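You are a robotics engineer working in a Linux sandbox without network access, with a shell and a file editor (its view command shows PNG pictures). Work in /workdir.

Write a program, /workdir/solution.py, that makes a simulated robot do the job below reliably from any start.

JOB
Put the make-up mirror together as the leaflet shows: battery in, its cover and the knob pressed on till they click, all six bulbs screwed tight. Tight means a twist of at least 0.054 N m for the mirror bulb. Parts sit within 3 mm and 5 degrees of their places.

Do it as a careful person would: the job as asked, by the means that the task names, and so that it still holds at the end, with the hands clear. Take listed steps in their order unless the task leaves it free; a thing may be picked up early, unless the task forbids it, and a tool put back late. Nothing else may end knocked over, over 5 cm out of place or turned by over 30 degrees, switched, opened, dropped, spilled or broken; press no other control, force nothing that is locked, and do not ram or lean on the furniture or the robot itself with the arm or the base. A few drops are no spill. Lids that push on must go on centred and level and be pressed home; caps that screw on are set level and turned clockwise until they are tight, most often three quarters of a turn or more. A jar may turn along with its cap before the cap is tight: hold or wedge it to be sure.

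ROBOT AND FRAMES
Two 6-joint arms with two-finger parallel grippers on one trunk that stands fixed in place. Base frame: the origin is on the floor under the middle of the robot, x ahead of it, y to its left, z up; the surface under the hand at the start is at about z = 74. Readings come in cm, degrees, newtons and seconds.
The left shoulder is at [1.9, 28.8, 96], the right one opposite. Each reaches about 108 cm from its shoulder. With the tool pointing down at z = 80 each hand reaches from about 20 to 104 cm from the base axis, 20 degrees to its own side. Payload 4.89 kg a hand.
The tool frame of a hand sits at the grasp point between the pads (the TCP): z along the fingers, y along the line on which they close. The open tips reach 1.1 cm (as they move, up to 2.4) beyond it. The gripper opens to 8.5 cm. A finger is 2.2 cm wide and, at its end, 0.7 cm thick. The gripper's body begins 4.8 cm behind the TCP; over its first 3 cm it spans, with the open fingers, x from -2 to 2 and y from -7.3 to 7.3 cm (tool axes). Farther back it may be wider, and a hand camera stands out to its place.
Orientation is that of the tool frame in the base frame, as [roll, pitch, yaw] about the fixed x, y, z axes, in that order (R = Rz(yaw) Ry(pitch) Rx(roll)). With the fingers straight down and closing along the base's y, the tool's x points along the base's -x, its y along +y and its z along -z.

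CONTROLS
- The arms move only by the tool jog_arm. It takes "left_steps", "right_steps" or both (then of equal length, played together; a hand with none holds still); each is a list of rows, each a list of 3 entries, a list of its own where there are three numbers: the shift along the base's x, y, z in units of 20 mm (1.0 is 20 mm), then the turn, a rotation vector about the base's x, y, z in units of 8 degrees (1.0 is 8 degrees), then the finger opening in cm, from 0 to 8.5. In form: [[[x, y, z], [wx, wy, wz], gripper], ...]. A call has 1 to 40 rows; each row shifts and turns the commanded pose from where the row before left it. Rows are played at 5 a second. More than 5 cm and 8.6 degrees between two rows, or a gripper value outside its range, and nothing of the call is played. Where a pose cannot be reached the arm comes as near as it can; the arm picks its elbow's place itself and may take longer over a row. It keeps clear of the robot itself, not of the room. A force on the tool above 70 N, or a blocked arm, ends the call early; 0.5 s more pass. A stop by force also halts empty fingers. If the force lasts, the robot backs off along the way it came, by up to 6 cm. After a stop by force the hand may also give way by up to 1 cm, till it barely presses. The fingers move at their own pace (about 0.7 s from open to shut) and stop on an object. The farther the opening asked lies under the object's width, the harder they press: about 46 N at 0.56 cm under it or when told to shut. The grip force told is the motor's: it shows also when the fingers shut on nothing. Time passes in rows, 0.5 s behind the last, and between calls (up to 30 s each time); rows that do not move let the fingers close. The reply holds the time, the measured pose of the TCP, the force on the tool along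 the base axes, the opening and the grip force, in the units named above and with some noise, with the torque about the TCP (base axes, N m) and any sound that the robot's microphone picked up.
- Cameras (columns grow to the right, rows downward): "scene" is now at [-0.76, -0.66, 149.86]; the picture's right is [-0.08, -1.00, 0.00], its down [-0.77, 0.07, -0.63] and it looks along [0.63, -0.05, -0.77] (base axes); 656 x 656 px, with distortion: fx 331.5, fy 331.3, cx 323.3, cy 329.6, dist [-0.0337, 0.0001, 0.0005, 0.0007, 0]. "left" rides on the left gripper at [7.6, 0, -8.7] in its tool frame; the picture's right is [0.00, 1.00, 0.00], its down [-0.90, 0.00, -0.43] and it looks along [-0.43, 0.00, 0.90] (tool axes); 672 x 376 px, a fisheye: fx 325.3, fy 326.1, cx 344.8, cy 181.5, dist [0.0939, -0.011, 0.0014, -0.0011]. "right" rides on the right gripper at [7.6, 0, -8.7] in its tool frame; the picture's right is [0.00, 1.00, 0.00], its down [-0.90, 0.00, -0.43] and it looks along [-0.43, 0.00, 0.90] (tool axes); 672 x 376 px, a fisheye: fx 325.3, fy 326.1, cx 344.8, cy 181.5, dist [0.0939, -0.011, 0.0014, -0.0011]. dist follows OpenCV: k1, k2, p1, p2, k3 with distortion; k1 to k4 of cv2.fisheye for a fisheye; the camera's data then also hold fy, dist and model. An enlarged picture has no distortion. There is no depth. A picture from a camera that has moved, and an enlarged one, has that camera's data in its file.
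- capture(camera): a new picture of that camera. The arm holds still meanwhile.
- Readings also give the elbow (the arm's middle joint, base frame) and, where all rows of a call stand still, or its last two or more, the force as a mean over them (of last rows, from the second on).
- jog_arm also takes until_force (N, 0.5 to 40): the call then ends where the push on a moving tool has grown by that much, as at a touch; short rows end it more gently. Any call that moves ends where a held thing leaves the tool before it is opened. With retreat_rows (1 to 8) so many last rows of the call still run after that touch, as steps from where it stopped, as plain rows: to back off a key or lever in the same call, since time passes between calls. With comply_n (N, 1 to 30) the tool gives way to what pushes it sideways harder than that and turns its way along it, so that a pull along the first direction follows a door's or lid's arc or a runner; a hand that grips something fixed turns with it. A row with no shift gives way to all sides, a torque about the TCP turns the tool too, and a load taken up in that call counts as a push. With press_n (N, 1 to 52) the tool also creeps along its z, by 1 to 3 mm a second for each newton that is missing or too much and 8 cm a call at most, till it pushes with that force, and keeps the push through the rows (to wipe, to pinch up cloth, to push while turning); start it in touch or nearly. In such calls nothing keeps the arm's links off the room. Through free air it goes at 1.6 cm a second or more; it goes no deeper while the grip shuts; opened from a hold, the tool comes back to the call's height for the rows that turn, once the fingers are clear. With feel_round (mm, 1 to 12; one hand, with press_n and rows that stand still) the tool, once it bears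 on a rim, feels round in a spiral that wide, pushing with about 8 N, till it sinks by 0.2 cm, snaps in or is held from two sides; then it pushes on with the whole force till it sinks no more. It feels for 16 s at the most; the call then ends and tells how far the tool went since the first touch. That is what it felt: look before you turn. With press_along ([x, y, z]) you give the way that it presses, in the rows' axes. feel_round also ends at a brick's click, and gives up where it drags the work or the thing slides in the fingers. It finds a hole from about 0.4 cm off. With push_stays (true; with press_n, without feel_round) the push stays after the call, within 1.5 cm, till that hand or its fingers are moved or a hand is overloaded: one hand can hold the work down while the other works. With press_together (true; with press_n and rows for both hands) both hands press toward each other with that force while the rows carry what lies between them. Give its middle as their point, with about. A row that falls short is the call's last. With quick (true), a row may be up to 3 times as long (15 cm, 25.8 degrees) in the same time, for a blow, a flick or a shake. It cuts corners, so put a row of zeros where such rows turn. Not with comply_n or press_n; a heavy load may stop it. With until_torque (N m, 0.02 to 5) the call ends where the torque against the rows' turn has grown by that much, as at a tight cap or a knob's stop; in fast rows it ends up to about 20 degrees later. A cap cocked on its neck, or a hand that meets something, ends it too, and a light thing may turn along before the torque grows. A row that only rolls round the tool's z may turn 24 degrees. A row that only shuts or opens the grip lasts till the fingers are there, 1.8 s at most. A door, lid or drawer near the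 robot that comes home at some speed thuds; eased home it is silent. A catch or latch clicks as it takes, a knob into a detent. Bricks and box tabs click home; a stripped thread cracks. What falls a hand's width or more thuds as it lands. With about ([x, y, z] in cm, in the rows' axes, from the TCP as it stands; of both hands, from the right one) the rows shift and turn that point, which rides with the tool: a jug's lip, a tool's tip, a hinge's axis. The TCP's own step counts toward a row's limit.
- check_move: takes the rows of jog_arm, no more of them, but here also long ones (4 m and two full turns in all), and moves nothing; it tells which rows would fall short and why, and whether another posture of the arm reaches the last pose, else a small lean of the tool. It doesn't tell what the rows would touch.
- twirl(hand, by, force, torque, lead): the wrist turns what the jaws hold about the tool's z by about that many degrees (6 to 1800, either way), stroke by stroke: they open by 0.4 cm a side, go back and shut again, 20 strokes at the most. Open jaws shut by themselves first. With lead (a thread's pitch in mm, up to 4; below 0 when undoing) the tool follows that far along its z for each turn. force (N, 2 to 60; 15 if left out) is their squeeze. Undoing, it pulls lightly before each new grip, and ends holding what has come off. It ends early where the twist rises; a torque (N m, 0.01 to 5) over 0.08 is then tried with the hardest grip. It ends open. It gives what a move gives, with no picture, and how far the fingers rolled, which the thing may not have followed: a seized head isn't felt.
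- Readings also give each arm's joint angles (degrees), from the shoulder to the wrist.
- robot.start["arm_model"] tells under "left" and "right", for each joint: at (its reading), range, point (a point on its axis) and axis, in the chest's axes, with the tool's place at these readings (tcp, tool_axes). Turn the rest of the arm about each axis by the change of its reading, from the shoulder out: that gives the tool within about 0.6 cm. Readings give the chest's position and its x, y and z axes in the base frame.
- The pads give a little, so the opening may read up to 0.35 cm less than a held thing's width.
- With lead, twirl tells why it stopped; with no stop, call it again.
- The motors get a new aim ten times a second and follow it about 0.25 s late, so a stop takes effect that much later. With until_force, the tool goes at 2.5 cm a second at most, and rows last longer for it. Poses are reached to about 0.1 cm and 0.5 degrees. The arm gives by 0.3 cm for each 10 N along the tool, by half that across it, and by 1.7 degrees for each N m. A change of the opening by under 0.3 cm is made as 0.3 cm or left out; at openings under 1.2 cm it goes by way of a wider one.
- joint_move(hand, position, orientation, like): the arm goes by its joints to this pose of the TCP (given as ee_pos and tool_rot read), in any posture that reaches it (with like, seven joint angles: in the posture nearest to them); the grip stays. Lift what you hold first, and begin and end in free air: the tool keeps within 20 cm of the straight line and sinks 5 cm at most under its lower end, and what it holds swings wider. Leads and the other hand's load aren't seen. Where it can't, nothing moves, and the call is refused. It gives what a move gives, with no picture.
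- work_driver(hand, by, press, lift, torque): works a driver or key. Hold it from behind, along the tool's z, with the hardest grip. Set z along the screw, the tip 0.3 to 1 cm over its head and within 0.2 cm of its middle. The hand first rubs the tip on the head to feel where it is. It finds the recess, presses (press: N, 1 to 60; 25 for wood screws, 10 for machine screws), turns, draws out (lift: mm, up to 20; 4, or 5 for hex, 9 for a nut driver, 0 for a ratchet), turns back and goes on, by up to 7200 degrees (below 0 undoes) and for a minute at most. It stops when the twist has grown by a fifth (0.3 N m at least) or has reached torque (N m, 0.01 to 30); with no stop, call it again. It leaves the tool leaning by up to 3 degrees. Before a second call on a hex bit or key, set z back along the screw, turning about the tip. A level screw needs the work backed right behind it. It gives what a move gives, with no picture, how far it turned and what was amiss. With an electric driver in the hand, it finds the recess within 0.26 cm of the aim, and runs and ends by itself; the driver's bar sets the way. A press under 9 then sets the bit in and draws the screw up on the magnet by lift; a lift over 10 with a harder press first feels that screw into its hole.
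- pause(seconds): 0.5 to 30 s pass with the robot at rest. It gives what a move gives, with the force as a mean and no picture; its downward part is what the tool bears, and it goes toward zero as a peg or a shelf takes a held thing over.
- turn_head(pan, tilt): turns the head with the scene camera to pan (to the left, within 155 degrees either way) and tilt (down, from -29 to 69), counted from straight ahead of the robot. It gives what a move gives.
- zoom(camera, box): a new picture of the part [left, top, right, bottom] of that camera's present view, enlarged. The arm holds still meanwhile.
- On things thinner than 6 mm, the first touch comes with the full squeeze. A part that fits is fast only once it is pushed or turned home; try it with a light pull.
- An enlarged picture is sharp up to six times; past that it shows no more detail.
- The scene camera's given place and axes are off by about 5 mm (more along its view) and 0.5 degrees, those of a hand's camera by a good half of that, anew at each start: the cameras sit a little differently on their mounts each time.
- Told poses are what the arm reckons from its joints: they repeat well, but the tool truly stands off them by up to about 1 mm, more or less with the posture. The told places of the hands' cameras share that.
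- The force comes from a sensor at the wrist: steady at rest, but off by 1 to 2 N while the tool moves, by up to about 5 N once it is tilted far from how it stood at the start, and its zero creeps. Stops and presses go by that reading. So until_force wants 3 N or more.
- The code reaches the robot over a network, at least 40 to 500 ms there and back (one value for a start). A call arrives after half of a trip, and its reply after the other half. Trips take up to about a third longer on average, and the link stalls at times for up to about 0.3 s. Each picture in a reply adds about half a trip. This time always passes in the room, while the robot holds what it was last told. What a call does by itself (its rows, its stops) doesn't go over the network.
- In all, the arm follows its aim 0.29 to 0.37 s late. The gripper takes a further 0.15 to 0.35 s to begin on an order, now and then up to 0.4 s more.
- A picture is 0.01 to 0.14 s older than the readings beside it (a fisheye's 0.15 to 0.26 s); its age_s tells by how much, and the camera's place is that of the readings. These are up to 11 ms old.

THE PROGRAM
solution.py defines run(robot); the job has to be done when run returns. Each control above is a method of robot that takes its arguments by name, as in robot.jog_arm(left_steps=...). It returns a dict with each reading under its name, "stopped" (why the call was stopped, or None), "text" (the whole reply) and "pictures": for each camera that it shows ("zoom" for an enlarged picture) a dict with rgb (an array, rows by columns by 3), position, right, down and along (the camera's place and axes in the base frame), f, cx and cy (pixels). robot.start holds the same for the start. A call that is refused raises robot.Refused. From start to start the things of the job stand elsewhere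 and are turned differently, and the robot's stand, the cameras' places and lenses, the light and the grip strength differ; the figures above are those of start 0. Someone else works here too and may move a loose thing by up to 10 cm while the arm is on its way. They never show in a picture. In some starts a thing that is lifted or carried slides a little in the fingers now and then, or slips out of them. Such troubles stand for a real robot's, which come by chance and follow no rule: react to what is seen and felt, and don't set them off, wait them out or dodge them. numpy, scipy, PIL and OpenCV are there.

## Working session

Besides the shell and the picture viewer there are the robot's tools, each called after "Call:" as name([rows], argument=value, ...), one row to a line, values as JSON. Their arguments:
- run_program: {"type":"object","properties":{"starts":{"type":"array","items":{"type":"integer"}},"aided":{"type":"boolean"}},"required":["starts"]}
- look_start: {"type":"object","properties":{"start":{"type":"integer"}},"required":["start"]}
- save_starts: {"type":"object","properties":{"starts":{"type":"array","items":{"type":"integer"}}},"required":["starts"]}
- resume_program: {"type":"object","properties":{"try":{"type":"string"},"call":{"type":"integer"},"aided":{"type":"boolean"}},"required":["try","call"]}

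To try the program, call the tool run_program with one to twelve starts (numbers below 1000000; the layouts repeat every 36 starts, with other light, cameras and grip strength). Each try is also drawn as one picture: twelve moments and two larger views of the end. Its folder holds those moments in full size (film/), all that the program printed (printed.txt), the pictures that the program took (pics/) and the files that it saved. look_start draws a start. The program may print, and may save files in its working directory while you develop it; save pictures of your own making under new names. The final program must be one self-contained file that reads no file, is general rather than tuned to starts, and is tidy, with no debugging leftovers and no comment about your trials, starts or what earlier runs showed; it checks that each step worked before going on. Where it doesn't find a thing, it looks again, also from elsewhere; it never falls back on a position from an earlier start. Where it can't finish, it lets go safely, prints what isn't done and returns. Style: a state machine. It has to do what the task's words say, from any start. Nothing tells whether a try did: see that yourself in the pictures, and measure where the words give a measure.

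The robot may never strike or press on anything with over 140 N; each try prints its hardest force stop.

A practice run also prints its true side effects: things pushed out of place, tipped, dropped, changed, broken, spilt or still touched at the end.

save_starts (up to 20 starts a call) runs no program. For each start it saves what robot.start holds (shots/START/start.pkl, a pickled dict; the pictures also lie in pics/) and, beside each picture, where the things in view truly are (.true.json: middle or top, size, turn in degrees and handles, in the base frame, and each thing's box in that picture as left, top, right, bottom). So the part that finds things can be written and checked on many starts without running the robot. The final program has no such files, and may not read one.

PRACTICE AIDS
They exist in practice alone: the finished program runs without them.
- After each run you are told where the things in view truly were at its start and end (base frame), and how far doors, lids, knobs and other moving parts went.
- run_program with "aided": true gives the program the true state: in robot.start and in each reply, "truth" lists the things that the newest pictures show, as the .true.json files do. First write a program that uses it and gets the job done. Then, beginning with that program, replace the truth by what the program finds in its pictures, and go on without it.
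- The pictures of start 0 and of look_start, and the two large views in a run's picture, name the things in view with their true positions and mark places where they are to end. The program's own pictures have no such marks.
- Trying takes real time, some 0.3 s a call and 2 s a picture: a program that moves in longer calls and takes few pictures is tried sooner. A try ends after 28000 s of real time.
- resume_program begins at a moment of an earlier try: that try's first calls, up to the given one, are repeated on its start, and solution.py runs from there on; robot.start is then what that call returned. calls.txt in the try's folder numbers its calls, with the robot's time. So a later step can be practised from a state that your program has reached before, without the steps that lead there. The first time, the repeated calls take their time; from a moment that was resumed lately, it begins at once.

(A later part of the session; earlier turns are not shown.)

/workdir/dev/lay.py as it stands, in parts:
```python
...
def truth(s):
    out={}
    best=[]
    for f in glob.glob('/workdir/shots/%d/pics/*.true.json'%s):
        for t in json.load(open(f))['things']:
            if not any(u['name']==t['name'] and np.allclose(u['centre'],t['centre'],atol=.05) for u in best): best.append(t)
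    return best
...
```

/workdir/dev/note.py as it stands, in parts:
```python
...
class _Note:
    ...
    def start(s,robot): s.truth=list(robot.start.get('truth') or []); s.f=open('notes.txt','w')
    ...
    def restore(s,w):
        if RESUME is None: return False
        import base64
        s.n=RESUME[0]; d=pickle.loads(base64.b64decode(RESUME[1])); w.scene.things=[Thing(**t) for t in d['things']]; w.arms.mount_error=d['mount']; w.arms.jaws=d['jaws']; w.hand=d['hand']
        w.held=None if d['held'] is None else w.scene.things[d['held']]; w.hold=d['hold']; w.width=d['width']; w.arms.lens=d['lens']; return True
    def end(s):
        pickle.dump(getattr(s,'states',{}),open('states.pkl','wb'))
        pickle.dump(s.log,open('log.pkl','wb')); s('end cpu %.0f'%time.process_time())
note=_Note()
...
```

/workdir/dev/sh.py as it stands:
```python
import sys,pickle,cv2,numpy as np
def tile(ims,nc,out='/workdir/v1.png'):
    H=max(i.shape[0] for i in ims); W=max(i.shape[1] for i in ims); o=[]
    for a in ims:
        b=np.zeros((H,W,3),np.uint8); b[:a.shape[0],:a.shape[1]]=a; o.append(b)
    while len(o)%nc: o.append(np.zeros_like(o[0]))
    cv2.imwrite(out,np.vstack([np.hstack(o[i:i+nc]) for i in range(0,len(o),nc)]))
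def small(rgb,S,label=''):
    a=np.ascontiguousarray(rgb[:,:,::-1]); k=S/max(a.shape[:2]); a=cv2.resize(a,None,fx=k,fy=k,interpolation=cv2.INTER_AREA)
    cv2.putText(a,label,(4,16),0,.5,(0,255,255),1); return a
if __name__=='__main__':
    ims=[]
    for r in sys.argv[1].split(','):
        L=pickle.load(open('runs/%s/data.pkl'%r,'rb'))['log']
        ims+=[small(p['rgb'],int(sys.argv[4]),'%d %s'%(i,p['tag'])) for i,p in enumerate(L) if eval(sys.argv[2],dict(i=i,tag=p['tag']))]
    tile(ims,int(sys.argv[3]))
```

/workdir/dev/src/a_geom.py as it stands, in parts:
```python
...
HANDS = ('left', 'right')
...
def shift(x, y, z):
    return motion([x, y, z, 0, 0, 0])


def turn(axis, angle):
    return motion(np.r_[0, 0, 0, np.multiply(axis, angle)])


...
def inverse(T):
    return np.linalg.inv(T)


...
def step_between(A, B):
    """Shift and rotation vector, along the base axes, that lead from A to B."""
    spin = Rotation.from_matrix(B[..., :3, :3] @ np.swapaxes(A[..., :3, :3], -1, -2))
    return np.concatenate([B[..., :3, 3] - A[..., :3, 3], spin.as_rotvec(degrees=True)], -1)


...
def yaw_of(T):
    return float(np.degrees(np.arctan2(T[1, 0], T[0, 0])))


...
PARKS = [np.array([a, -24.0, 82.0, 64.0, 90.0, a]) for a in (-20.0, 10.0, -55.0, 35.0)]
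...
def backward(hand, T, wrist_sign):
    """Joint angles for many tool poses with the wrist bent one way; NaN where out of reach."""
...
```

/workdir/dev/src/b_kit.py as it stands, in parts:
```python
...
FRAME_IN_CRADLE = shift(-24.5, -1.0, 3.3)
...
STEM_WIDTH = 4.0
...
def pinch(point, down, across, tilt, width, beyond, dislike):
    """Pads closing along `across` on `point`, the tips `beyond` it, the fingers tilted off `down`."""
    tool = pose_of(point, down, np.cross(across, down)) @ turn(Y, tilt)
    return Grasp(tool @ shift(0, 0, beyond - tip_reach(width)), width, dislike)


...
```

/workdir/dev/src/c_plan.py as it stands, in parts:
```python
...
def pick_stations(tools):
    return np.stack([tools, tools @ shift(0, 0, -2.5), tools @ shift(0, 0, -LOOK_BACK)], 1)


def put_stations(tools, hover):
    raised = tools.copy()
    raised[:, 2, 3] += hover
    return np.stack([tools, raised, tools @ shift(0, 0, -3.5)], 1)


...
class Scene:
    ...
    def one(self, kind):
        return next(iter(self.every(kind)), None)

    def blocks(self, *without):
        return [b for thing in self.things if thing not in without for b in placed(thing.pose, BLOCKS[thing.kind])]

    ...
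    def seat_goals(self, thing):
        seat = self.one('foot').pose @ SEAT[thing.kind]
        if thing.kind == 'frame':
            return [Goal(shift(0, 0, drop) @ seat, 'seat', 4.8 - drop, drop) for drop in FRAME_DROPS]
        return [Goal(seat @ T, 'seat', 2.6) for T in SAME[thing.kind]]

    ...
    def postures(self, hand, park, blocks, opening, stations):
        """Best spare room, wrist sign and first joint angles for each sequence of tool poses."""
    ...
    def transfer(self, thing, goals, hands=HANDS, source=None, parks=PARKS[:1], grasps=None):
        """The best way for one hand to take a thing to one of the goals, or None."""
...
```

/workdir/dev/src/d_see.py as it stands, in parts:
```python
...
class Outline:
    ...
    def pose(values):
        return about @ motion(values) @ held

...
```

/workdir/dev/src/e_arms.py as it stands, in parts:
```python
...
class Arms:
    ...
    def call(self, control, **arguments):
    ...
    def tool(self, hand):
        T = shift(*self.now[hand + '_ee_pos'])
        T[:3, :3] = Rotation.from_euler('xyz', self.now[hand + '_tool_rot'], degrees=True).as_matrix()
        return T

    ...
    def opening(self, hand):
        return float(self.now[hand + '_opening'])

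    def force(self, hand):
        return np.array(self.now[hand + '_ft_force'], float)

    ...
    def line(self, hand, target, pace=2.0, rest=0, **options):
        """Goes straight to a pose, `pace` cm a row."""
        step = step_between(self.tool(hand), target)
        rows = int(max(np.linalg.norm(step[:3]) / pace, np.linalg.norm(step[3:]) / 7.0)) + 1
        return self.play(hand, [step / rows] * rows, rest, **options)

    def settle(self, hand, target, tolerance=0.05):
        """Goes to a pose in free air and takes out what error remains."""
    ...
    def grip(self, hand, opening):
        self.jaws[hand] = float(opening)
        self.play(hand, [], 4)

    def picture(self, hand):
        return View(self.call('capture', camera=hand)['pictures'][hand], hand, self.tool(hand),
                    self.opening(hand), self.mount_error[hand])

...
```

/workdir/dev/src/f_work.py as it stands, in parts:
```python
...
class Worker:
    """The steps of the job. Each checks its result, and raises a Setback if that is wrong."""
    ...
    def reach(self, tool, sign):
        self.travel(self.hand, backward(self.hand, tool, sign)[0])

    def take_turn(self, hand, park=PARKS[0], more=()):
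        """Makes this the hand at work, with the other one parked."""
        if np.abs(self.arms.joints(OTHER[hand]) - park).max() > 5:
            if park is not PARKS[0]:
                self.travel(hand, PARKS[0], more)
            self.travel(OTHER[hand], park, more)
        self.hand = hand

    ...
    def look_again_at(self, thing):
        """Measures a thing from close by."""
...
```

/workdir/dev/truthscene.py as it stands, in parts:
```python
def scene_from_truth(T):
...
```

```bash
cd /workdir; cat dev/build.sh dev/note.py dev/resume.py dev/show.py dev/lib.py dev/x1.py
```

```text
#!/bin/bash
cd /workdir
if [ "$1" = final ]; then cat dev/src/*.py | grep -v '# DEV$' > solution.py; else cat dev/src/*.py dev/note.py > solution.py; fi
python -m py_compile solution.py && wc -l solution.py
import pickle, time
class _Note:
    def __init__(s): s.log=[]; s.truth=[]; s.worker=None; s.n=0
    def start(s,robot): s.truth=list(robot.start.get('truth') or []); s.f=open('notes.txt','w')
    def fmt(s,v):
        if isinstance(v,np.ndarray):
            if v.shape==(4,4): return '%s@%.0f'%(s.fmt(v[:3,3]),yaw_of(v))
            return '['+' '.join('%.2f'%x for x in v.ravel())+']'
        if isinstance(v,(float,np.floating)): return '%.2f'%v
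        return str(v)
    def __call__(s,*a,view=None,items=()):
        if not hasattr(s,'f'): return
        now=s.worker.arms.now if s.worker else {}
        txt=' '.join(s.fmt(v) for v in a)
        names={'battery':'mirror battery','cover':'battery cover','knob':'dimmer knob','bulb':'mirror bulb','frame':'mirror frame','foot':'mirror foot','leaflet':'mirror leaflet'}
        off={'bulb':(0,0,-.87),'frame':(0,-3.5,.6),'foot':(0,0,1.0),'leaflet':(0,0,13.3)}
        for k,T in items:
            c=[t for t in (getattr(s,'last',None) or []) if t['name']==names.get(k)]
            if c:
                p=moved(T,off.get(k,(0,0,0))); t=min(c,key=lambda t:np.linalg.norm(p-t['centre']))
                txt+=' |%s err %s tilt %d/%d'%(k[:3],s.fmt(p-t['centre']),t['tilt'],angle_between(T[:3,2],Z))
        if view is not None:
            s.log.append(dict(view.picture,hand=view.hand,tool=view.tool,opening=s.worker.arms.opening(view.hand),mount=s.worker.arms.mount_error[view.hand],items=list(items),tag=txt,things=[(t.kind,t.pose,t.place) for t in s.worker.scene.things]))
            s.log[-1]['rgb']=cv2.imencode('.jpg',view.picture['rgb'],[1,97])[1]
            txt+=' #%d'%(len(s.log)-1)
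        s.f.write('%d c%d %s\n'%(now.get('clock',0),s.n,txt)); s.f.flush()
    def save(s):
        w=s.worker; th=w.scene.things
        s.states=getattr(s,'states',{})
        s.states[s.n]=pickle.dumps(dict(things=[dict(t.__dict__) for t in th],mount=w.arms.mount_error,jaws=w.arms.jaws,hand=w.hand,held=th.index(w.held) if w.held in th else None,hold=w.hold,width=w.width,lens={h:dict(l,rgb=np.zeros((376,672,0))) for h,l in w.arms.lens.items() if h in HANDS}))
    def restore(s,w):
        if RESUME is None: return False
        import base64
        s.n=RESUME[0]; d=pickle.loads(base64.b64decode(RESUME[1])); w.scene.things=[Thing(**t) for t in d['things']]; w.arms.mount_error=d['mount']; w.arms.jaws=d['jaws']; w.hand=d['hand']
        w.held=None if d['held'] is None else w.scene.things[d['held']]; w.hold=d['hold']; w.width=d['width']; w.arms.lens=d['lens']; return True
    def end(s):
        pickle.dump(getattr(s,'states',{}),open('states.pkl','wb'))
        pickle.dump(s.log,open('log.pkl','wb')); s('end cpu %.0f'%time.process_time())
note=_Note()
RESUME=None
import sys,pickle,base64,glob
r,n=sys.argv[1],int(sys.argv[2])
S=pickle.load(open(glob.glob('/workdir/runs/%s*/states.pkl'%r)[0],'rb'))
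s=''.join(open(f).read() for f in sorted(glob.glob('/workdir/dev/src/*.py')))+open('/workdir/dev/note.py').read()
s+='RESUME=(%d,%r)\n'%(n,base64.b64encode(S[n]))
if len(sys.argv)>3: s+=open(sys.argv[3]).read()
open('/workdir/solution.py','w').write(s); compile(s,'s','exec')
exec(open('/workdir/dev/lib.py').read())
L=loadlog(sys.argv[1]); S=int(sys.argv[3]) if len(sys.argv)>3 else 500; ims=[]
sel=sys.argv[2]
idx=[int(i) for i in sel.split(',')] if sel[0].isdigit() else [i for i,p in enumerate(L) if sel in p['tag']]
for i in idx:
    p=L[i]; v=mkv(p); k=S/672
    a=cv2.resize(p['rgb'][:,:,::-1],None,fx=k,fy=k,interpolation=cv2.INTER_AREA if k<1 else cv2.INTER_CUBIC); a=(255*(a/255.)**.75).astype(np.uint8)
    for kind,T in p['items']:
        for u in Outline(v,SHAPE[kind],T,(),300).pixels: cv2.circle(a,tuple(int(round(x)) for x in (u+.5)*k-.5),1 if S>450 else 0,(0,0,255),-1)
    cv2.putText(a,'%d %s'%(i,p['tag'][:40]),(4,16),0,.5,(0,255,255),1); ims.append(a)
tile(ims,int(sys.argv[4]) if len(sys.argv)>4 else min(len(ims),2000//S))
import sys,time,pickle,glob,os; sys.path.insert(0,'/workdir/dev')
for f in sorted(glob.glob('/workdir/dev/src/*.py'))+['/workdir/dev/truthscene.py','/workdir/dev/note.py']: exec(compile(open(f).read(),f,'exec'))
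from sh import tile,small
np.set_printoptions(precision=2,suppress=True,linewidth=200)
RUNS=sorted(glob.glob('/workdir/runs/009_*')+glob.glob('/workdir/runs/010_*'),key=lambda r:int(r.split('start')[1]))
def load(r):
    D=pickle.load(open(r+'/data.pkl','rb')); return D['log'],scene_from_truth(D['truth'])
def mk(p,err=np.eye(4)): return View(p,p['hand'],p['tool'],p['opening'],err)
def draw(view,items,k=2,blockers=(),crop=None,label=''):
    a=cv2.resize(view.picture['rgb'][:,:,::-1],None,fx=k,fy=k,interpolation=cv2.INTER_CUBIC); allp=[]
    a=(255*(a/255.)**.8).astype(np.uint8)
    for shape,pose in items:
        o=Outline(view,shape,pose,blockers,500); allp.append(o.pixels)
        for u in o.pixels: cv2.circle(a,tuple(int(round(v)) for v in (u+.5)*k-.5),1 if k>2 else 0,(0,0,255),-1)
    if crop:
        P=np.vstack(allp)*k
        if len(P):
            c=(P.min(0)+P.max(0))/2; x,y=np.clip(c-crop/2,0,np.maximum(np.array(a.shape[1::-1])-crop,0)).astype(int); a=a[y:y+crop,x:x+crop].copy()
        else: a=a[:crop,:crop].copy()
    cv2.putText(a,label,(4,16),0,.5,(0,255,255),1)
    return a

def loadlog(r):
    L=pickle.load(open(glob.glob('/workdir/runs/%s*/log.pkl'%r)[0] if '/' not in r else r,'rb'))
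    for p in L: p['rgb']=cv2.imdecode(p['rgb'],1)
    return L
def mkv(p): return View(p,p['hand'],p['tool'],p['opening'],p['mount'])
def scene_of(p):
    sc=Scene(); sc.things=[Thing(*t) for t in p['things']]; return sc
def run(robot):
    note.start(robot); w=Worker(robot); note.worker=w; note.restore(w); sc=w.scene; A=w.arms; h='left'
    def st(tag):
        v=A.picture(h); note(tag,A.force(h),np.array(A.now[h+'_wrist_torque']),A.opening(h),A.joints(h),view=v,items=[('frame',A.tool(h)@w.hold)])
    try:
        fr=sc.one('frame'); t=sc.transfer(fr,sc.seat_goals(fr))
        w.take(fr,t); st('lifted')
        A.line(h,shift(0,0,10)@A.tool(h),1.0,2); st('high')
        q1=backward(h,shift(0,0,t.goal.hover+6)@t.goal.pose@inverse(w.hold),t.put_sign)[0]
        S=Space(h,sc.blocks(fr),PARKS[0],4,placed(w.hold,BLOCKS['frame'])); R=S.route(A.joints(h),q1); note(R)
        for a,b in zip(R,R[1:]):
            qs=np.linspace(a,b,6)
            for u,v in zip(qs,qs[1:]): A.follow(h,[u,v],.6); st('way')
        A.line(h,shift(0,0,-6)@A.tool(h),1.0,2); st('hover')
        note('',view=A.enlarged(h,moved(sc.one('foot').pose,(0,3.5,3.6)),8))
    except Setback as e: note('SETBACK',e)
    finally: note.end()
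```

```bash
cd /workdir; python dev/show.py 012 1,2,3,5,7,8,9 500; cat runs/012_start9/notes.txt | cut -c1-250
```

```text
336 c166 again frame 0.81 [0.02 -0.05 0.00 0.00 0.00 -0.09] |fra err [-0.04 -0.09 -0.00] tilt 0/0 #0
344 c170 gripped frame 4.02 48.30 [0.20 0.60 -0.90]
346 c172 lifted [0.10 0.40 -4.30] [-0.12 0.29 0.07] 4.02 [-19.90 6.10 136.10 128.30 95.00 160.60] |fra err [-0.19 0.01 1.12] tilt 6/0 #1
350 c174 high [-0.30 0.00 -4.60] [0.00 0.47 0.02] 4.02 [-19.70 -6.00 128.50 108.60 95.20 160.80] |fra err [-0.14 -0.07 2.36] tilt 12/0 #2
350 c174 [-19.70 -6.00 128.50 108.60 95.20 160.80 19.61 14.22 123.09 31.63 -109.01 5.26]
354 c176 way [-1.60 2.10 -7.20] [-0.29 0.41 0.27] 4.02 [-11.80 -2.20 127.60 93.50 54.30 129.90] |fra err [0.05 2.00 1.81] tilt 47/49 #3
358 c178 way [-2.40 3.30 -8.10] [-0.50 0.34 0.46] 4.02 [-4.10 2.60 125.80 75.70 13.50 96.40] |fra err [-0.09 2.92 0.25] tilt 81/89 #4
361 c180 way [-2.70 5.00 -5.90] [-0.24 0.17 0.22] 4.02 [4.00 6.00 125.30 62.00 -27.60 67.40] |fra err [-1.48 2.45 -0.75] tilt 99/109 #5
365 c182 way [-2.20 4.40 -2.90] [-0.04 0.16 -0.22] 4.02 [11.90 10.20 124.20 47.10 -68.50 36.30] |fra err [-2.12 1.22 -0.18] tilt 94/104 #6
368 c184 way [-0.50 3.80 -0.70] [-0.06 0.48 -0.41] 4.02 [19.60 14.20 122.90 31.00 -109.00 5.10] |fra err [-2.43 -0.11 0.48] tilt 76/89 #7
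371 c186 hover [-0.30 3.00 -1.00] [-0.03 0.46 -0.31] 4.02 [19.60 21.90 125.30 41.30 -109.00 5.20] |fra err [-2.47 -0.02 0.41] tilt 76/89 #8
371 c187  #9
371 c187 end cpu 1
```

View /workdir/v1.png

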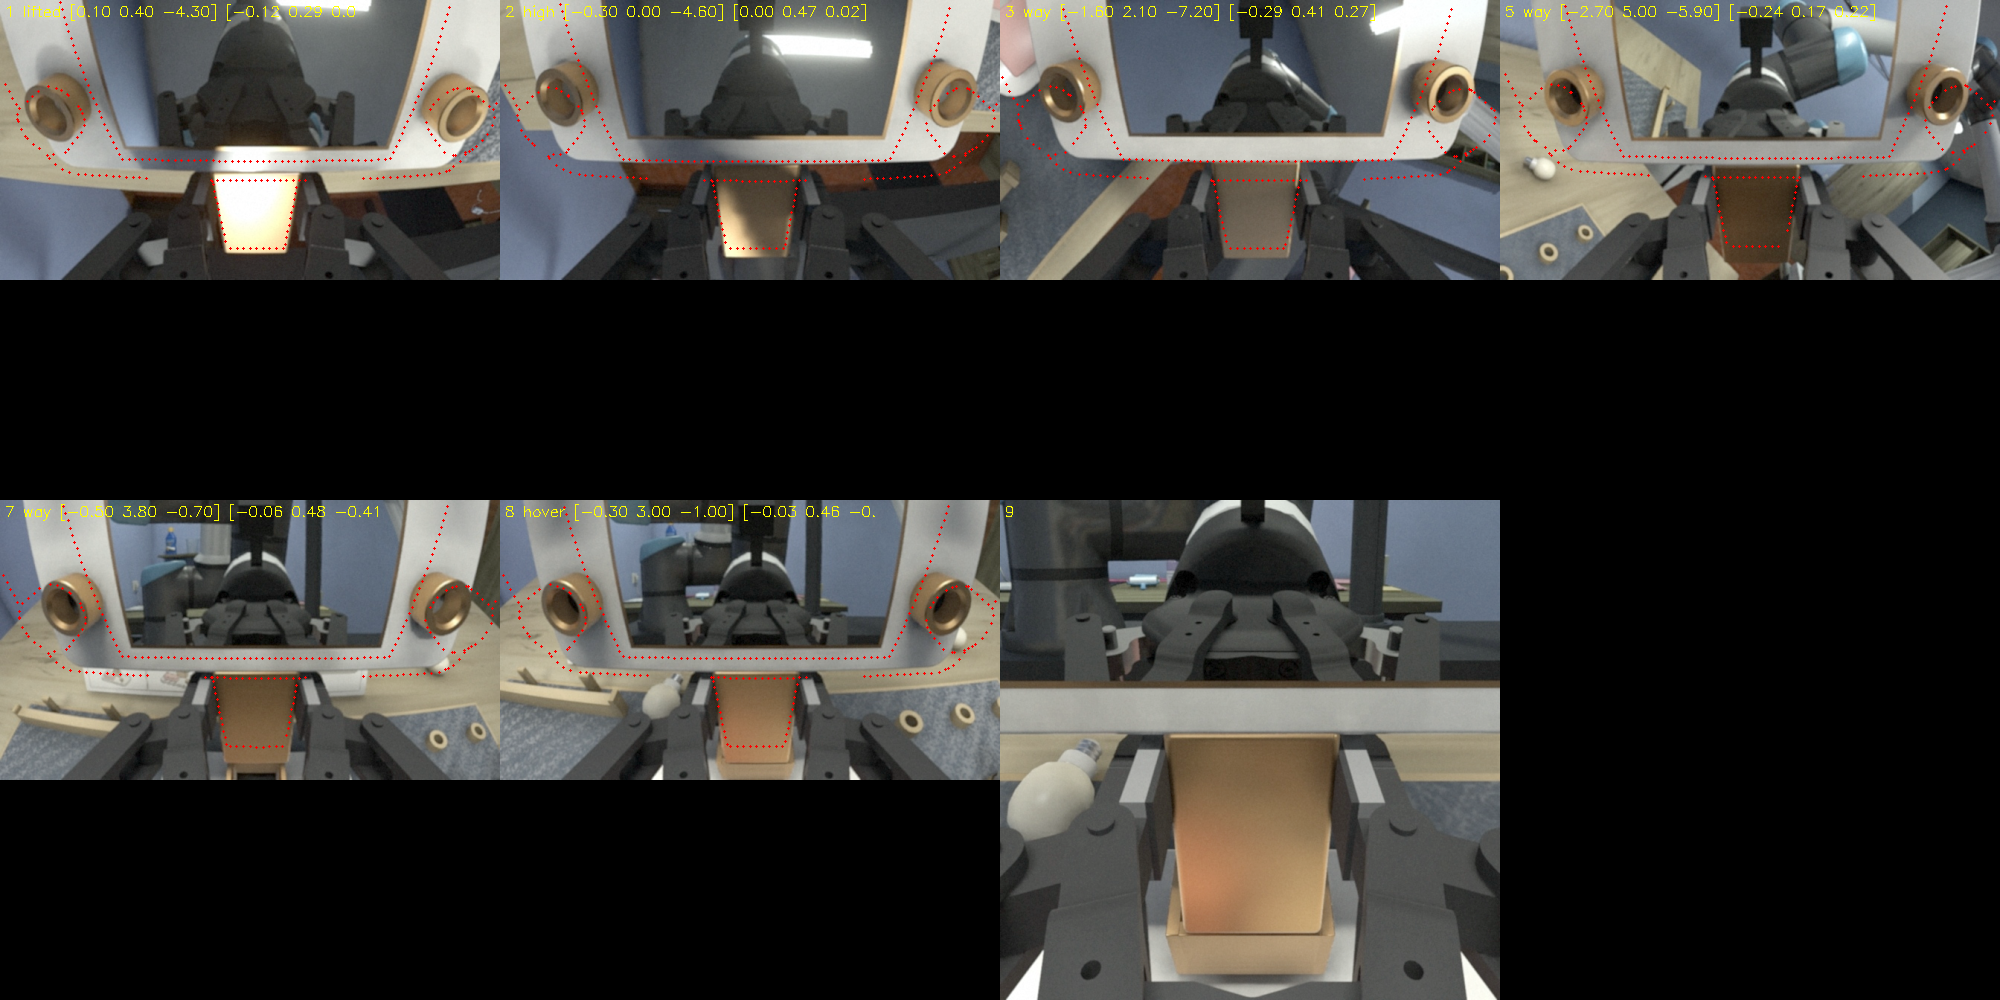

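```bash
cd /workdir; cat > dev/x1.py <<'E'
def run(robot):
    note.start(robot); w=Worker(robot); note.worker=w; note.restore(w); sc=w.scene; A=w.arms; h='left'
    def st(tag):
        v=A.picture(h); note(tag,A.force(h),np.array(A.now[h+'_wrist_torque']),A.opening(h),A.now[h+'_gripper_force'],items=[('frame',A.tool(h)@w.hold)],view=v)
    try:
        fr=sc.one('frame'); t=sc.transfer(fr,sc.seat_goals(fr))
        w.take_turn(h); w.reach(fr.pose@t.grasp.tool@shift(0,0,-5.5),t.pick_sign); A.grip(h,5.5)
        for tilt,beyond,y in [(0,2.0,-13.0),(15,2.0,-13.3),(15,2.4,-13.3),(0,1.4,-13.0),(0,2.7,-13.0),(25,2.0,-13.4),(8,2.3,-13.1)]:
            g=pinch((0,y,0),-Z,X,-tilt,STEM_WIDTH,beyond,0)
            w.look_again_at(fr); tool=fr.pose@g.tool
            A.settle(h,tool@shift(0,0,-4),.1); s=A.line(h,tool,.3,1,until_force=7); note('grasp',tilt,beyond,y,s,step_between(tool,A.tool(h)),A.force(h))
            A.grip(h,0); w.hold=inverse(A.tool(h))@fr.pose; T=A.tool(h); st('gripped')
            A.line(h,shift(0,0,3)@T,.4,3); st('lifted'); A.call('pause',seconds=6); st('later')
            A.line(h,T,.4,2); A.grip(h,5.5); A.line(h,T@shift(0,0,-5.5),1,1)
    except Setback as e: note('SETBACK',e)
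    finally: note.end()
E
python dev/resume.py 011 163 dev/x1.py
```

```text
(no output)
```

Call:
resume_program(try="011_start9", call=163, aided=true)

```text
start 9: the program ran to its end; ended at 512 s after 86 calls; force stops 0; side effects: none; picture: runs/013_start9/film.png
truly, at the start (base frame, cm): mirror battery middle [39.1, 19.9, 75.8], turned 152.0 degrees; mirror frame middle [50.0, 42.5, 78.7], turned -90.0 degrees; battery cover middle [69.1, -17.0, 75.7], turned -47.0 degrees; dimmer knob middle [45.4, -1.9, 75.6], turned -100.0 degrees; mirror bulb middle [46.1, 3.5, 76.5], turned -41.0 degrees; mirror bulb middle [49.9, -17.9, 75.7], turned 7.0 degrees; mirror bulb middle [56.4, -19.4, 75.7], turned 95.0 degrees; mirror bulb middle [64.3, 27.0, 76.5], turned -106.0 degrees; mirror bulb middle [74.9, -12.0, 75.7], turned 138.0 degrees; mirror bulb middle [36.7, -23.0, 75.7], turned 32.0 degrees; mirror foot middle [54.5, 18.0, 77.4], turned -90.0 degrees; mirror parts board middle [50.5, 19.0, 76.0], turned -90.0 degrees; mirror leaflet middle [79.5, 23.4, 87.3], turned -90.0 degrees
truly, at the end (base frame, cm): mirror frame middle [50.1, 42.5, 78.7], turned -90.0 degrees; battery cover middle [51.5, 22.0, 77.7], turned -90.0 degrees; dimmer knob middle [51.5, 12.0, 77.5], turned -88.0 degrees; mirror bulb middle [52.5, -5.0, 77.8], turned 90.0 degrees; mirror bulb middle [49.9, -17.9, 75.7], turned 11.0 degrees; mirror bulb middle [56.4, -19.4, 75.7], turned 95.0 degrees; mirror bulb middle [64.3, 27.0, 76.5], turned -106.0 degrees; mirror bulb middle [74.9, -12.0, 75.7], turned 138.0 degrees; mirror bulb middle [52.5, -12.6, 77.8], turned 177.0 degrees; mirror parts board middle [50.5, 19.0, 76.0], turned -90.0 degrees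; mirror foot middle [54.5, 18.0, 77.4], turned -90.0 degrees; mirror leaflet middle [79.5, 23.4, 87.3], turned -90.0 degrees
```

```bash
cd /workdir; cat runs/013_start9/notes.txt | cut -c1-200
```

```text
336 c166 again frame 0.83 [0.02 -0.04 0.00 0.00 0.00 -0.05] |fra err [-0.04 -0.09 -0.00] tilt 0/0 #0
342 c168 grasp 0 2.00 -13.00 None [-0.00 -0.04 0.05 0.00 0.10 0.22] [0.30 -0.20 0.10]
344 c170 gripped [-1.40 0.80 0.20] [-0.33 -0.29 -0.15] 3.98 48.10 |fra err [-0.04 0.01 -0.00] tilt 0/0 #1
347 c172 lifted [0.30 0.40 -3.90] [-0.06 0.52 0.01] 3.98 47.70 |fra err [-0.04 -0.06 -0.03] tilt 0/0 #2
354 c174 later [0.40 0.30 -3.80] [-0.04 0.55 0.01] 3.98 48.40 |fra err [-0.04 -0.06 -0.03] tilt 0/0 #3
361 c178 again frame 0.86 [-0.01 -0.02 0.00 0.00 0.00 -0.01] |fra err [-0.05 -0.10 -0.00] tilt 0/0 #4
367 c180 grasp 15 2.00 -13.30 None [0.04 0.00 -0.06 0.19 -0.00 0.18] [-0.30 0.10 -1.00]
369 c182 gripped [-1.80 -1.60 4.80] [0.04 0.04 -0.08] 3.98 48.80 |fra err [-0.05 -0.10 -0.00] tilt 0/0 #5
372 c184 lifted [-0.10 0.40 -5.00] [-0.06 0.52 0.01] 3.98 49.20 |fra err [-0.01 -0.08 -0.07] tilt 0/0 #6
379 c186 later [-0.30 0.60 -4.90] [-0.10 0.49 0.03] 3.98 48.30 |fra err [-0.01 -0.09 -0.07] tilt 0/0 #7
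386 c190 again frame 0.81 [0.09 0.03 0.00 0.00 0.00 -0.00] |fra err [-0.06 -0.08 -0.00] tilt 0/0 #8
392 c192 grasp 15 2.40 -13.30 None [-0.04 0.10 -0.08 0.10 0.10 0.21] [0.30 0.10 -1.10]
394 c194 gripped [-1.50 0.60 -1.10] [-0.38 -0.16 -0.02] 3.98 47.80 |fra err [0.04 -0.08 -0.00] tilt 0/0 #9
397 c196 lifted [-0.30 0.20 -4.90] [-0.03 0.50 0.02] 3.98 48.30 |fra err [-0.03 -0.12 0.00] tilt 0/0 #10
404 c198 later [-0.20 0.10 -4.80] [0.00 0.50 0.01] 3.98 47.30 |fra err [-0.03 -0.12 0.00] tilt 0/0 #11
411 c202 again frame 0.78 [0.06 0.05 0.00 0.00 0.00 -0.01] |fra err [0.00 -0.12 -0.00] tilt 0/0 #12
417 c204 grasp 0 1.40 -13.00 None [0.01 0.04 -0.02 -0.10 -0.10 0.04] [0.80 0.20 0.30]
419 c206 gripped [0.40 0.70 0.30] [-0.13 0.30 0.07] 4.02 49.20 |fra err [0.00 -0.02 -0.00] tilt 0/0 #13
422 c208 lifted [0.60 -0.10 -4.20] [0.01 0.56 0.00] 4.02 48.70 |fra err [0.03 -0.06 -0.04] tilt 0/0 #14
429 c210 later [0.30 -0.20 -4.10] [0.03 0.51 0.00] 4.02 48.50 |fra err [0.02 -0.06 -0.04] tilt 0/0 #15
436 c214 again frame 0.86 [-0.03 -0.03 0.00 0.00 0.00 -0.08] |fra err [-0.03 -0.05 -0.00] tilt 0/0 #16
442 c216 grasp 0 2.70 -13.00 None [0.06 -0.05 0.12 0.40 0.30 0.03] [0.30 -0.20 0.00]
444 c218 gripped [-0.50 -0.10 3.10] [-0.06 0.11 0.07] 3.98 48.80 |fra err [-0.03 -0.05 -0.00] tilt 0/0 #17
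447 c220 lifted [-0.20 0.90 -4.20] [-0.13 0.42 0.00] 3.98 48.50 |fra err [-0.00 -0.03 -0.02] tilt 0/0 #18
454 c222 later [-0.20 0.40 -4.00] [-0.09 0.44 0.00] 3.98 49.20 |fra err [0.00 -0.03 -0.10] tilt 0/0 #19
461 c226 again frame 0.86 [0.00 -0.06 0.00 0.00 0.00 -0.01] |fra err [-0.03 -0.11 -0.00] tilt 0/0 #20
467 c228 grasp 25 2.00 -13.40 None [0.02 0.03 0.01 -0.27 -0.10 -0.04] [-0.30 0.50 -2.50]
469 c230 gripped [-0.80 0.30 -1.60] [-0.06 0.27 0.09] 4.02 48.30 |fra err [-0.03 -0.11 -0.00] tilt 0/0 #21
472 c232 lifted [-0.70 0.40 -6.20] [-0.08 0.52 0.04] 4.02 47.20 |fra err [-0.04 -0.07 -0.02] tilt 0/0 #22
479 c234 later [-0.70 0.50 -6.20] [-0.08 0.54 0.05] 4.02 47.30 |fra err [-0.04 -0.07 -0.02] tilt 0/0 #23
486 c238 again frame 0.81 [-0.01 0.03 0.00 0.00 0.00 -0.08] |fra err [-0.04 -0.08 -0.00] tilt 0/0 #24
492 c240 grasp 8 2.30 -13.10 None [-0.02 0.03 0.02 -0.10 -0.10 0.03] [0.10 0.10 -0.30]
494 c242 gripped [-1.70 -0.20 -0.70] [0.35 -0.50 0.04] 3.98 48.10 |fra err [-0.04 -0.08 -0.00] tilt 0/0 #25
497 c244 lifted [0.00 -0.20 -4.50] [0.01 0.48 0.00] 3.98 48.20 |fra err [-0.04 -0.04 -0.01] tilt 0/0 #26
504 c246 later [-0.10 -0.10 -4.50] [0.00 0.49 0.00] 3.98 48.10 |fra err [-0.04 -0.04 -0.01] tilt 0/0 #27
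511 c249 end cpu 2
```

```bash
cd /workdir; cat dev/truthscene.py; cat dev/t_p2.py; ls shots | tr '\n' ' '; cat > dev/t_b.py <<'E'
exec(open('/workdir/dev/lib.py').read())
import json
for s in range(20):
    sc=scene_from_start(s) if 'scene_from_start' in globals() else None
    if sc: f=sc.one('foot').pose; print(s,f[:2,3],round(yaw_of(f)))
E
python dev/t_b.py
```

```text
def scene_from_truth(T):
    sc=Scene(); by=lambda n:[t for t in T if t['name']==n]
    P=lambda t:shift(*t['centre'])@turn(Z,t['yaw'])
    fr=by('mirror frame')[0]
    board=P(fr)@shift(24.5,4.5,-3.9) if not by('mirror foot') else P(by('mirror foot')[0])@shift(0,0,-2.6)
    sc.things+=[Thing('board',board),Thing('foot',board@FOOT_ON_BOARD),Thing('frame',board@FRAME_IN_CRADLE)]
    lf=by('mirror leaflet')
    sc.things.append(Thing('leaflet',P(lf[0])@shift(0,0,-13.3) if lf else board@shift(-2,26.5,-.8)))
    for n,k in (('mirror battery','battery'),('battery cover','cover'),('dimmer knob','knob')):
        for t in by(n):
            p=P(t)
            if t['tilt']>2:
                c=(inverse(board)@p)[:3,3]; d=np.abs(c[:2]-BOARD_MIDDLE)-BOARD_SIZE/2; i=np.argmax(d); o=np.zeros(3); o[i]=np.sign(c[i]-BOARD_MIDDLE[i]); o=board[:3,:3]@o
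                p=stepped(p,np.r_[0,0,0,np.cross(Z,o)*t['tilt']])
            sc.things.append(Thing(k,p))
    for t in by('mirror bulb'):
        p=P(t)@turn(X,t['tilt'])@shift(0,0,.9); th=Thing('bulb',p)
        if t['tilt']<10: th.place=('ring',int(np.argmin([distance(sc.ring_pose(i),p) for i in range(6)])))
        sc.things.append(th)
    return sc
import sys,time; sys.path.insert(0,'/workdir/dev')
for f in ('src/a_geom.py','src/b_kit.py','src/c_plan.py','truthscene.py'): exec(open('/workdir/dev/'+f).read())
from lay import truth
np.set_printoptions(precision=1,suppress=True,linewidth=200)
for fx,fy in ((44.5,18),(44.5,13),(49.5,13),(54.5,53),(49.5,58),(49.5,53),(44.5,58),(44.5,53),(54.5,48)):
    sc=Scene(); board=shift(fx,fy,74.8)@turn(Z,-90)
    sc.things+=[Thing('board',board),Thing('foot',board@FOOT_ON_BOARD),Thing('frame',board@FRAME_IN_CRADLE),Thing('leaflet',board@shift(-2,25,-.8))]
    print('foot',fx,fy)
    if fx==54.5 and fy==53:
        for i in range(6): print(backward('left',socket_pose(board@FOOT_ON_BOARD@SEAT['frame'],i)@AXIAL_GRASP@shift(0,0,-2),-1))
    for dx,dy in ((0,0),(0,4.4),(-2,4),(2,4)):
        row=[]
        for a in (-26,-13,0,10,18,26):
            sc.one('foot').pose=board@FOOT_ON_BOARD@shift(dx,dy,0)@turn(Z,a); up=sc.one('foot').pose@SEAT['frame']
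            o=[sc.screwing(up,i) for i in range(6)]
            row.append(''.join('--' if a is None else '%s%d'%(a.hand[0],min(9,(a.rolls[1]-a.rolls[0])//36)) for a in o))
        print('  ',dx,dy,row)
0 1 10 11 12 13 14 15 16 17 18 19 2 3 4 5 6 7 8 9 
```

```bash
cd /workdir; cat dev/lay.py | head -30; cat > dev/t_b.py <<'E'
exec(open('/workdir/dev/lib.py').read())
from lay import truth
seen={}
for s in range(20):
    sc=scene_from_truth(truth(s)); f=sc.one('foot').pose; key=(round(f[0,3],1),round(f[1,3],1),round(yaw_of(f)))
    if key in seen: seen[key].append(s); continue
    seen[key]=[s]
    fr=sc.one('frame'); out=[]
    for tilt in (30,25,20,15,10,5,0,-5,-10,-20,-30):
        g=pinch((0,-13.2,0),-Z,X,-tilt,STEM_WIDTH,2.0,0); r=''
        for hand in HANDS:
            room,sign,q=sc.postures(hand,PARKS[0],sc.blocks(fr),5.5,pick_stations(fr.pose@g.tool[None]))
            goals=sc.seat_goals(fr); puts=np.array([x.pose@g.tool for x in goals])
            pr,ps,pq=sc.postures(hand,PARKS[0],sc.blocks(fr),5.5,put_stations(puts,np.array([x.hover for x in goals])))
            r+=(hand[0].upper() if room[0]>=0 else '.')+(str(int(np.argmax(pr>=0))) if (pr>=0).any() else '.')
        out.append('%d:%s'%(tilt,r))
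    print(s,key,' '.join(out))
print(seen)
E
python dev/t_b.py
```

```text
import json,glob,pickle,numpy as np
def truth(s):
    out={}
    best=[]
    for f in glob.glob('/workdir/shots/%d/pics/*.true.json'%s):
        for t in json.load(open(f))['things']:
            if not any(u['name']==t['name'] and np.allclose(u['centre'],t['centre'],atol=.05) for u in best): best.append(t)
    return best
if __name__=='__main__':
  for s in range(20):
    T=truth(s); f=[t for t in T if t['name']=='mirror foot']
    if not f: print(s,'no foot',[(t['name'],t['centre'],t['yaw']) for t in T if 'board' in t['name']]); continue
    f=f[0]
    a=np.radians(f['yaw']); R=np.array([[np.cos(a),-np.sin(a)],[np.sin(a),np.cos(a)]])
    st=pickle.load(open('shots/%d/start.pkl'%s,'rb'))
    L=lambda t:'(%.0f,%.0f|%d,%d)'%(*((np.array(t['centre'][:2])-f['centre'][:2])@R),(t['yaw']-f['yaw']+180)%360-180,t['tilt'])
    print(s,f['centre'][:2],f['yaw'],'head' if 'head pan, tilt' in st else 'room',' '.join(t['name'].split()[-1][:3]+L(t) for t in T if t['name'] not in('mirror foot','mirror parts board','mirror frame')))
    print('     L',st['left_ee_pos'],st['left_tool_rot'],'R',st['right_ee_pos'],st['right_tool_rot'])
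0 (np.float64(79.6), np.float64(2.5), -135) 30:.0.0 25:.0.0 20:L0.0 15:L0.. 10:L0.. 5:L0.. 0:L2.. -5:L... -10:L... -20:L... -30:L...
1 (np.float64(90.2), np.float64(13.1), -135) 30:.0.. 25:.0.. 20:.0.. 15:.0.. 10:.0.. 5:.0.. 0:.2.. -5:L... -10:L... -20:L... -30:L...
2 (np.float64(49.5), np.float64(13.0), -90) 30:.0.0 25:.0R0 20:L0R1 15:L0R. 10:L0R. 5:L0R. 0:L2R. -5:L.R. -10:L.R. -20:L... -30:....
3 (np.float64(83.1), np.float64(20.1), -135) 30:.0.. 25:.0.. 20:.0.. 15:L0.. 10:L0.. 5:L0.. 0:L2.. -5:L... -10:L... -20:L... -30:L...
4 (np.float64(83.1), np.float64(13.1), -135) 30:.0.. 25:.0.. 20:.0.. 15:L0.. 10:L0.. 5:L0.. 0:L2.. -5:L... -10:L... -20:L... -30:L...
5 (np.float64(83.1), np.float64(6.0), -135) 30:.0.0 25:.0.0 20:.0.0 15:.0.. 10:L0.. 5:L0.. 0:L2.. -5:L... -10:L... -20:L... -30:L...
6 (np.float64(44.5), np.float64(18.0), -90) 30:L0.0 25:L0.0 20:L0.. 15:L0R. 10:L0R. 5:L1R. 0:L.R. -5:L.R. -10:L... -20:.... -30:....
8 (np.float64(79.6), np.float64(9.5), -135) 30:.0.0 25:.0.0 20:L0.0 15:L0.. 10:L0.. 5:L0.. 0:L2.. -5:L... -10:L... -20:L... -30:L...
9 (np.float64(54.5), np.float64(18.0), -90) 30:L0.0 25:L0.0 20:L0.. 15:L0.. 10:L0.. 5:L0.. 0:L2.. -5:L.R. -10:L.R. -20:L.R. -30:L...
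11 (np.float64(54.5), np.float64(53.0), -90) 30:L0.. 25:L0.. 20:L0.. 15:L0.. 10:L0.. 5:L0.. 0:L... -5:L... -10:L... -20:L... -30:L...
13 (np.float64(49.5), np.float64(58.0), -90) 30:L0.. 25:L0.. 20:L0.. 15:L0.. 10:L0.. 5:L0.. 0:L... -5:L... -10:L... -20:L... -30:L...
19 (np.float64(83.1), np.float64(-1.1), -135) 30:.0.0 25:.0.0 20:.0.0 15:.0.. 10:L0.. 5:L0.. 0:L2.. -5:L... -10:L... -20:L... -30:L...
{(np.float64(79.6), np.float64(2.5), -135): [0, 16], (np.float64(90.2), np.float64(13.1), -135): [1, 15], (np.float64(49.5), np.float64(13.0), -90): [2], (np.float64(83.1), np.float64(20.1), -135): [3], (np.float64(83.1), np.float64(13.1), -135): [4, 7, 18], (np.float64(83.1), np.float64(6.0), -135): [5, 10, 12], (np.float64(44.5), np.float64(18.0), -90): [6, 17], (np.float64(79.6), np.float64(9.5), -135): [8], (np.float64(54.5), np.float64(18.0), -90): [9], (np.float64(54.5), np.float64(53.0), -90): [11], (np.float64(49.5), np.float64(58.0), -90): [13, 14], (np.float64(83.1), np.float64(-1.1), -135): [19]}
```

```bash
cd /workdir; cat > dev/t_c.py <<'E'
exec(open('/workdir/dev/lib.py').read())
for u,v in ((-73,54.5),(-63,54.5),(-68,54.5),(-73,49.5),(-68,59.5),(-73,59.5),(-78,49.5)):
    board=turn(Z,-135)@shift(u,v,74.8); fr=board@FRAME_IN_CRADLE
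    print(u,v,board[:2,3])
    for tilt in (10,5,0,-5,-10):
        g=pinch((0,-13.2,0),-Z,X,-tilt,STEM_WIDTH,2.0,0); T=fr@g.tool
        print('  ',tilt,[np.round(backward('left',t,s)[0,2]) for s in (1,-1) for t in (T,T@shift(0,0,-3),T@shift(0,0,-5.5))])
E
python dev/t_c.py | sed 's/np.float64//g'; python dev/show.py 013 0,2 800
```

```text
-73 54.5 [90.16 13.08]
   10 [(nan), (nan), (nan), (nan), (nan), (nan)]
   5 [(nan), (nan), (nan), (nan), (nan), (nan)]
   0 [(18.0), (15.0), (10.0), (nan), (nan), (nan)]
   -5 [(29.0), (28.0), (27.0), (nan), (nan), (nan)]
   -10 [(36.0), (37.0), (37.0), (nan), (nan), (nan)]
-63 54.5 [83.09  6.01]
   10 [(37.0), (33.0), (30.0), (nan), (nan), (nan)]
   5 [(44.0), (42.0), (40.0), (nan), (nan), (nan)]
   0 [(50.0), (49.0), (48.0), (nan), (nan), (nan)]
   -5 [(55.0), (55.0), (55.0), (nan), (nan), (nan)]
   -10 [(60.0), (61.0), (61.0), (nan), (nan), (nan)]
-68 54.5 [86.62  9.55]
   10 [(18.0), (10.0), (nan), (nan), (nan), (nan)]
   5 [(30.0), (27.0), (23.0), (nan), (nan), (nan)]
   0 [(38.0), (36.0), (35.0), (nan), (nan), (nan)]
   -5 [(44.0), (44.0), (43.0), (nan), (nan), (nan)]
   -10 [(50.0), (50.0), (50.0), (nan), (nan), (nan)]
-73 49.5 [86.62 16.62]
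   10 [(21.0), (15.0), (4.0), (nan), (nan), (nan)]
   5 [(31.0), (28.0), (25.0), (nan), (nan), (nan)]
   0 [(38.0), (37.0), (35.0), (nan), (nan), (nan)]
   -5 [(44.0), (44.0), (43.0), (nan), (nan), (nan)]
   -10 [(49.0), (50.0), (50.0), (nan), (nan), (nan)]
-68 59.5 [90.16  6.01]
   10 [(nan), (nan), (nan), (nan), (nan), (nan)]
   5 [(nan), (nan), (nan), (nan), (nan), (nan)]
   0 [(14.0), (9.0), (nan), (nan), (nan), (nan)]
   -5 [(27.0), (27.0), (26.0), (nan), (nan), (nan)]
   -10 [(35.0), (36.0), (36.0), (nan), (nan), (nan)]
-73 59.5 [93.69  9.55]
   10 [(nan), (nan), (nan), (nan), (nan), (nan)]
   5 [(nan), (nan), (nan), (nan), (nan), (nan)]
   0 [(nan), (nan), (nan), (nan), (nan), (nan)]
   -5 [(nan), (nan), (nan), (nan), (nan), (nan)]
   -10 [(12.0), (14.0), (14.0), (nan), (nan), (nan)]
-78 49.5 [90.16 20.15]
   10 [(nan), (nan), (nan), (nan), (nan), (nan)]
   5 [(nan), (nan), (nan), (nan), (nan), (nan)]
   0 [(16.0), (13.0), (8.0), (nan), (nan), (nan)]
   -5 [(27.0), (26.0), (25.0), (nan), (nan), (nan)]
   -10 [(34.0), (35.0), (35.0), (nan), (nan), (nan)]
```

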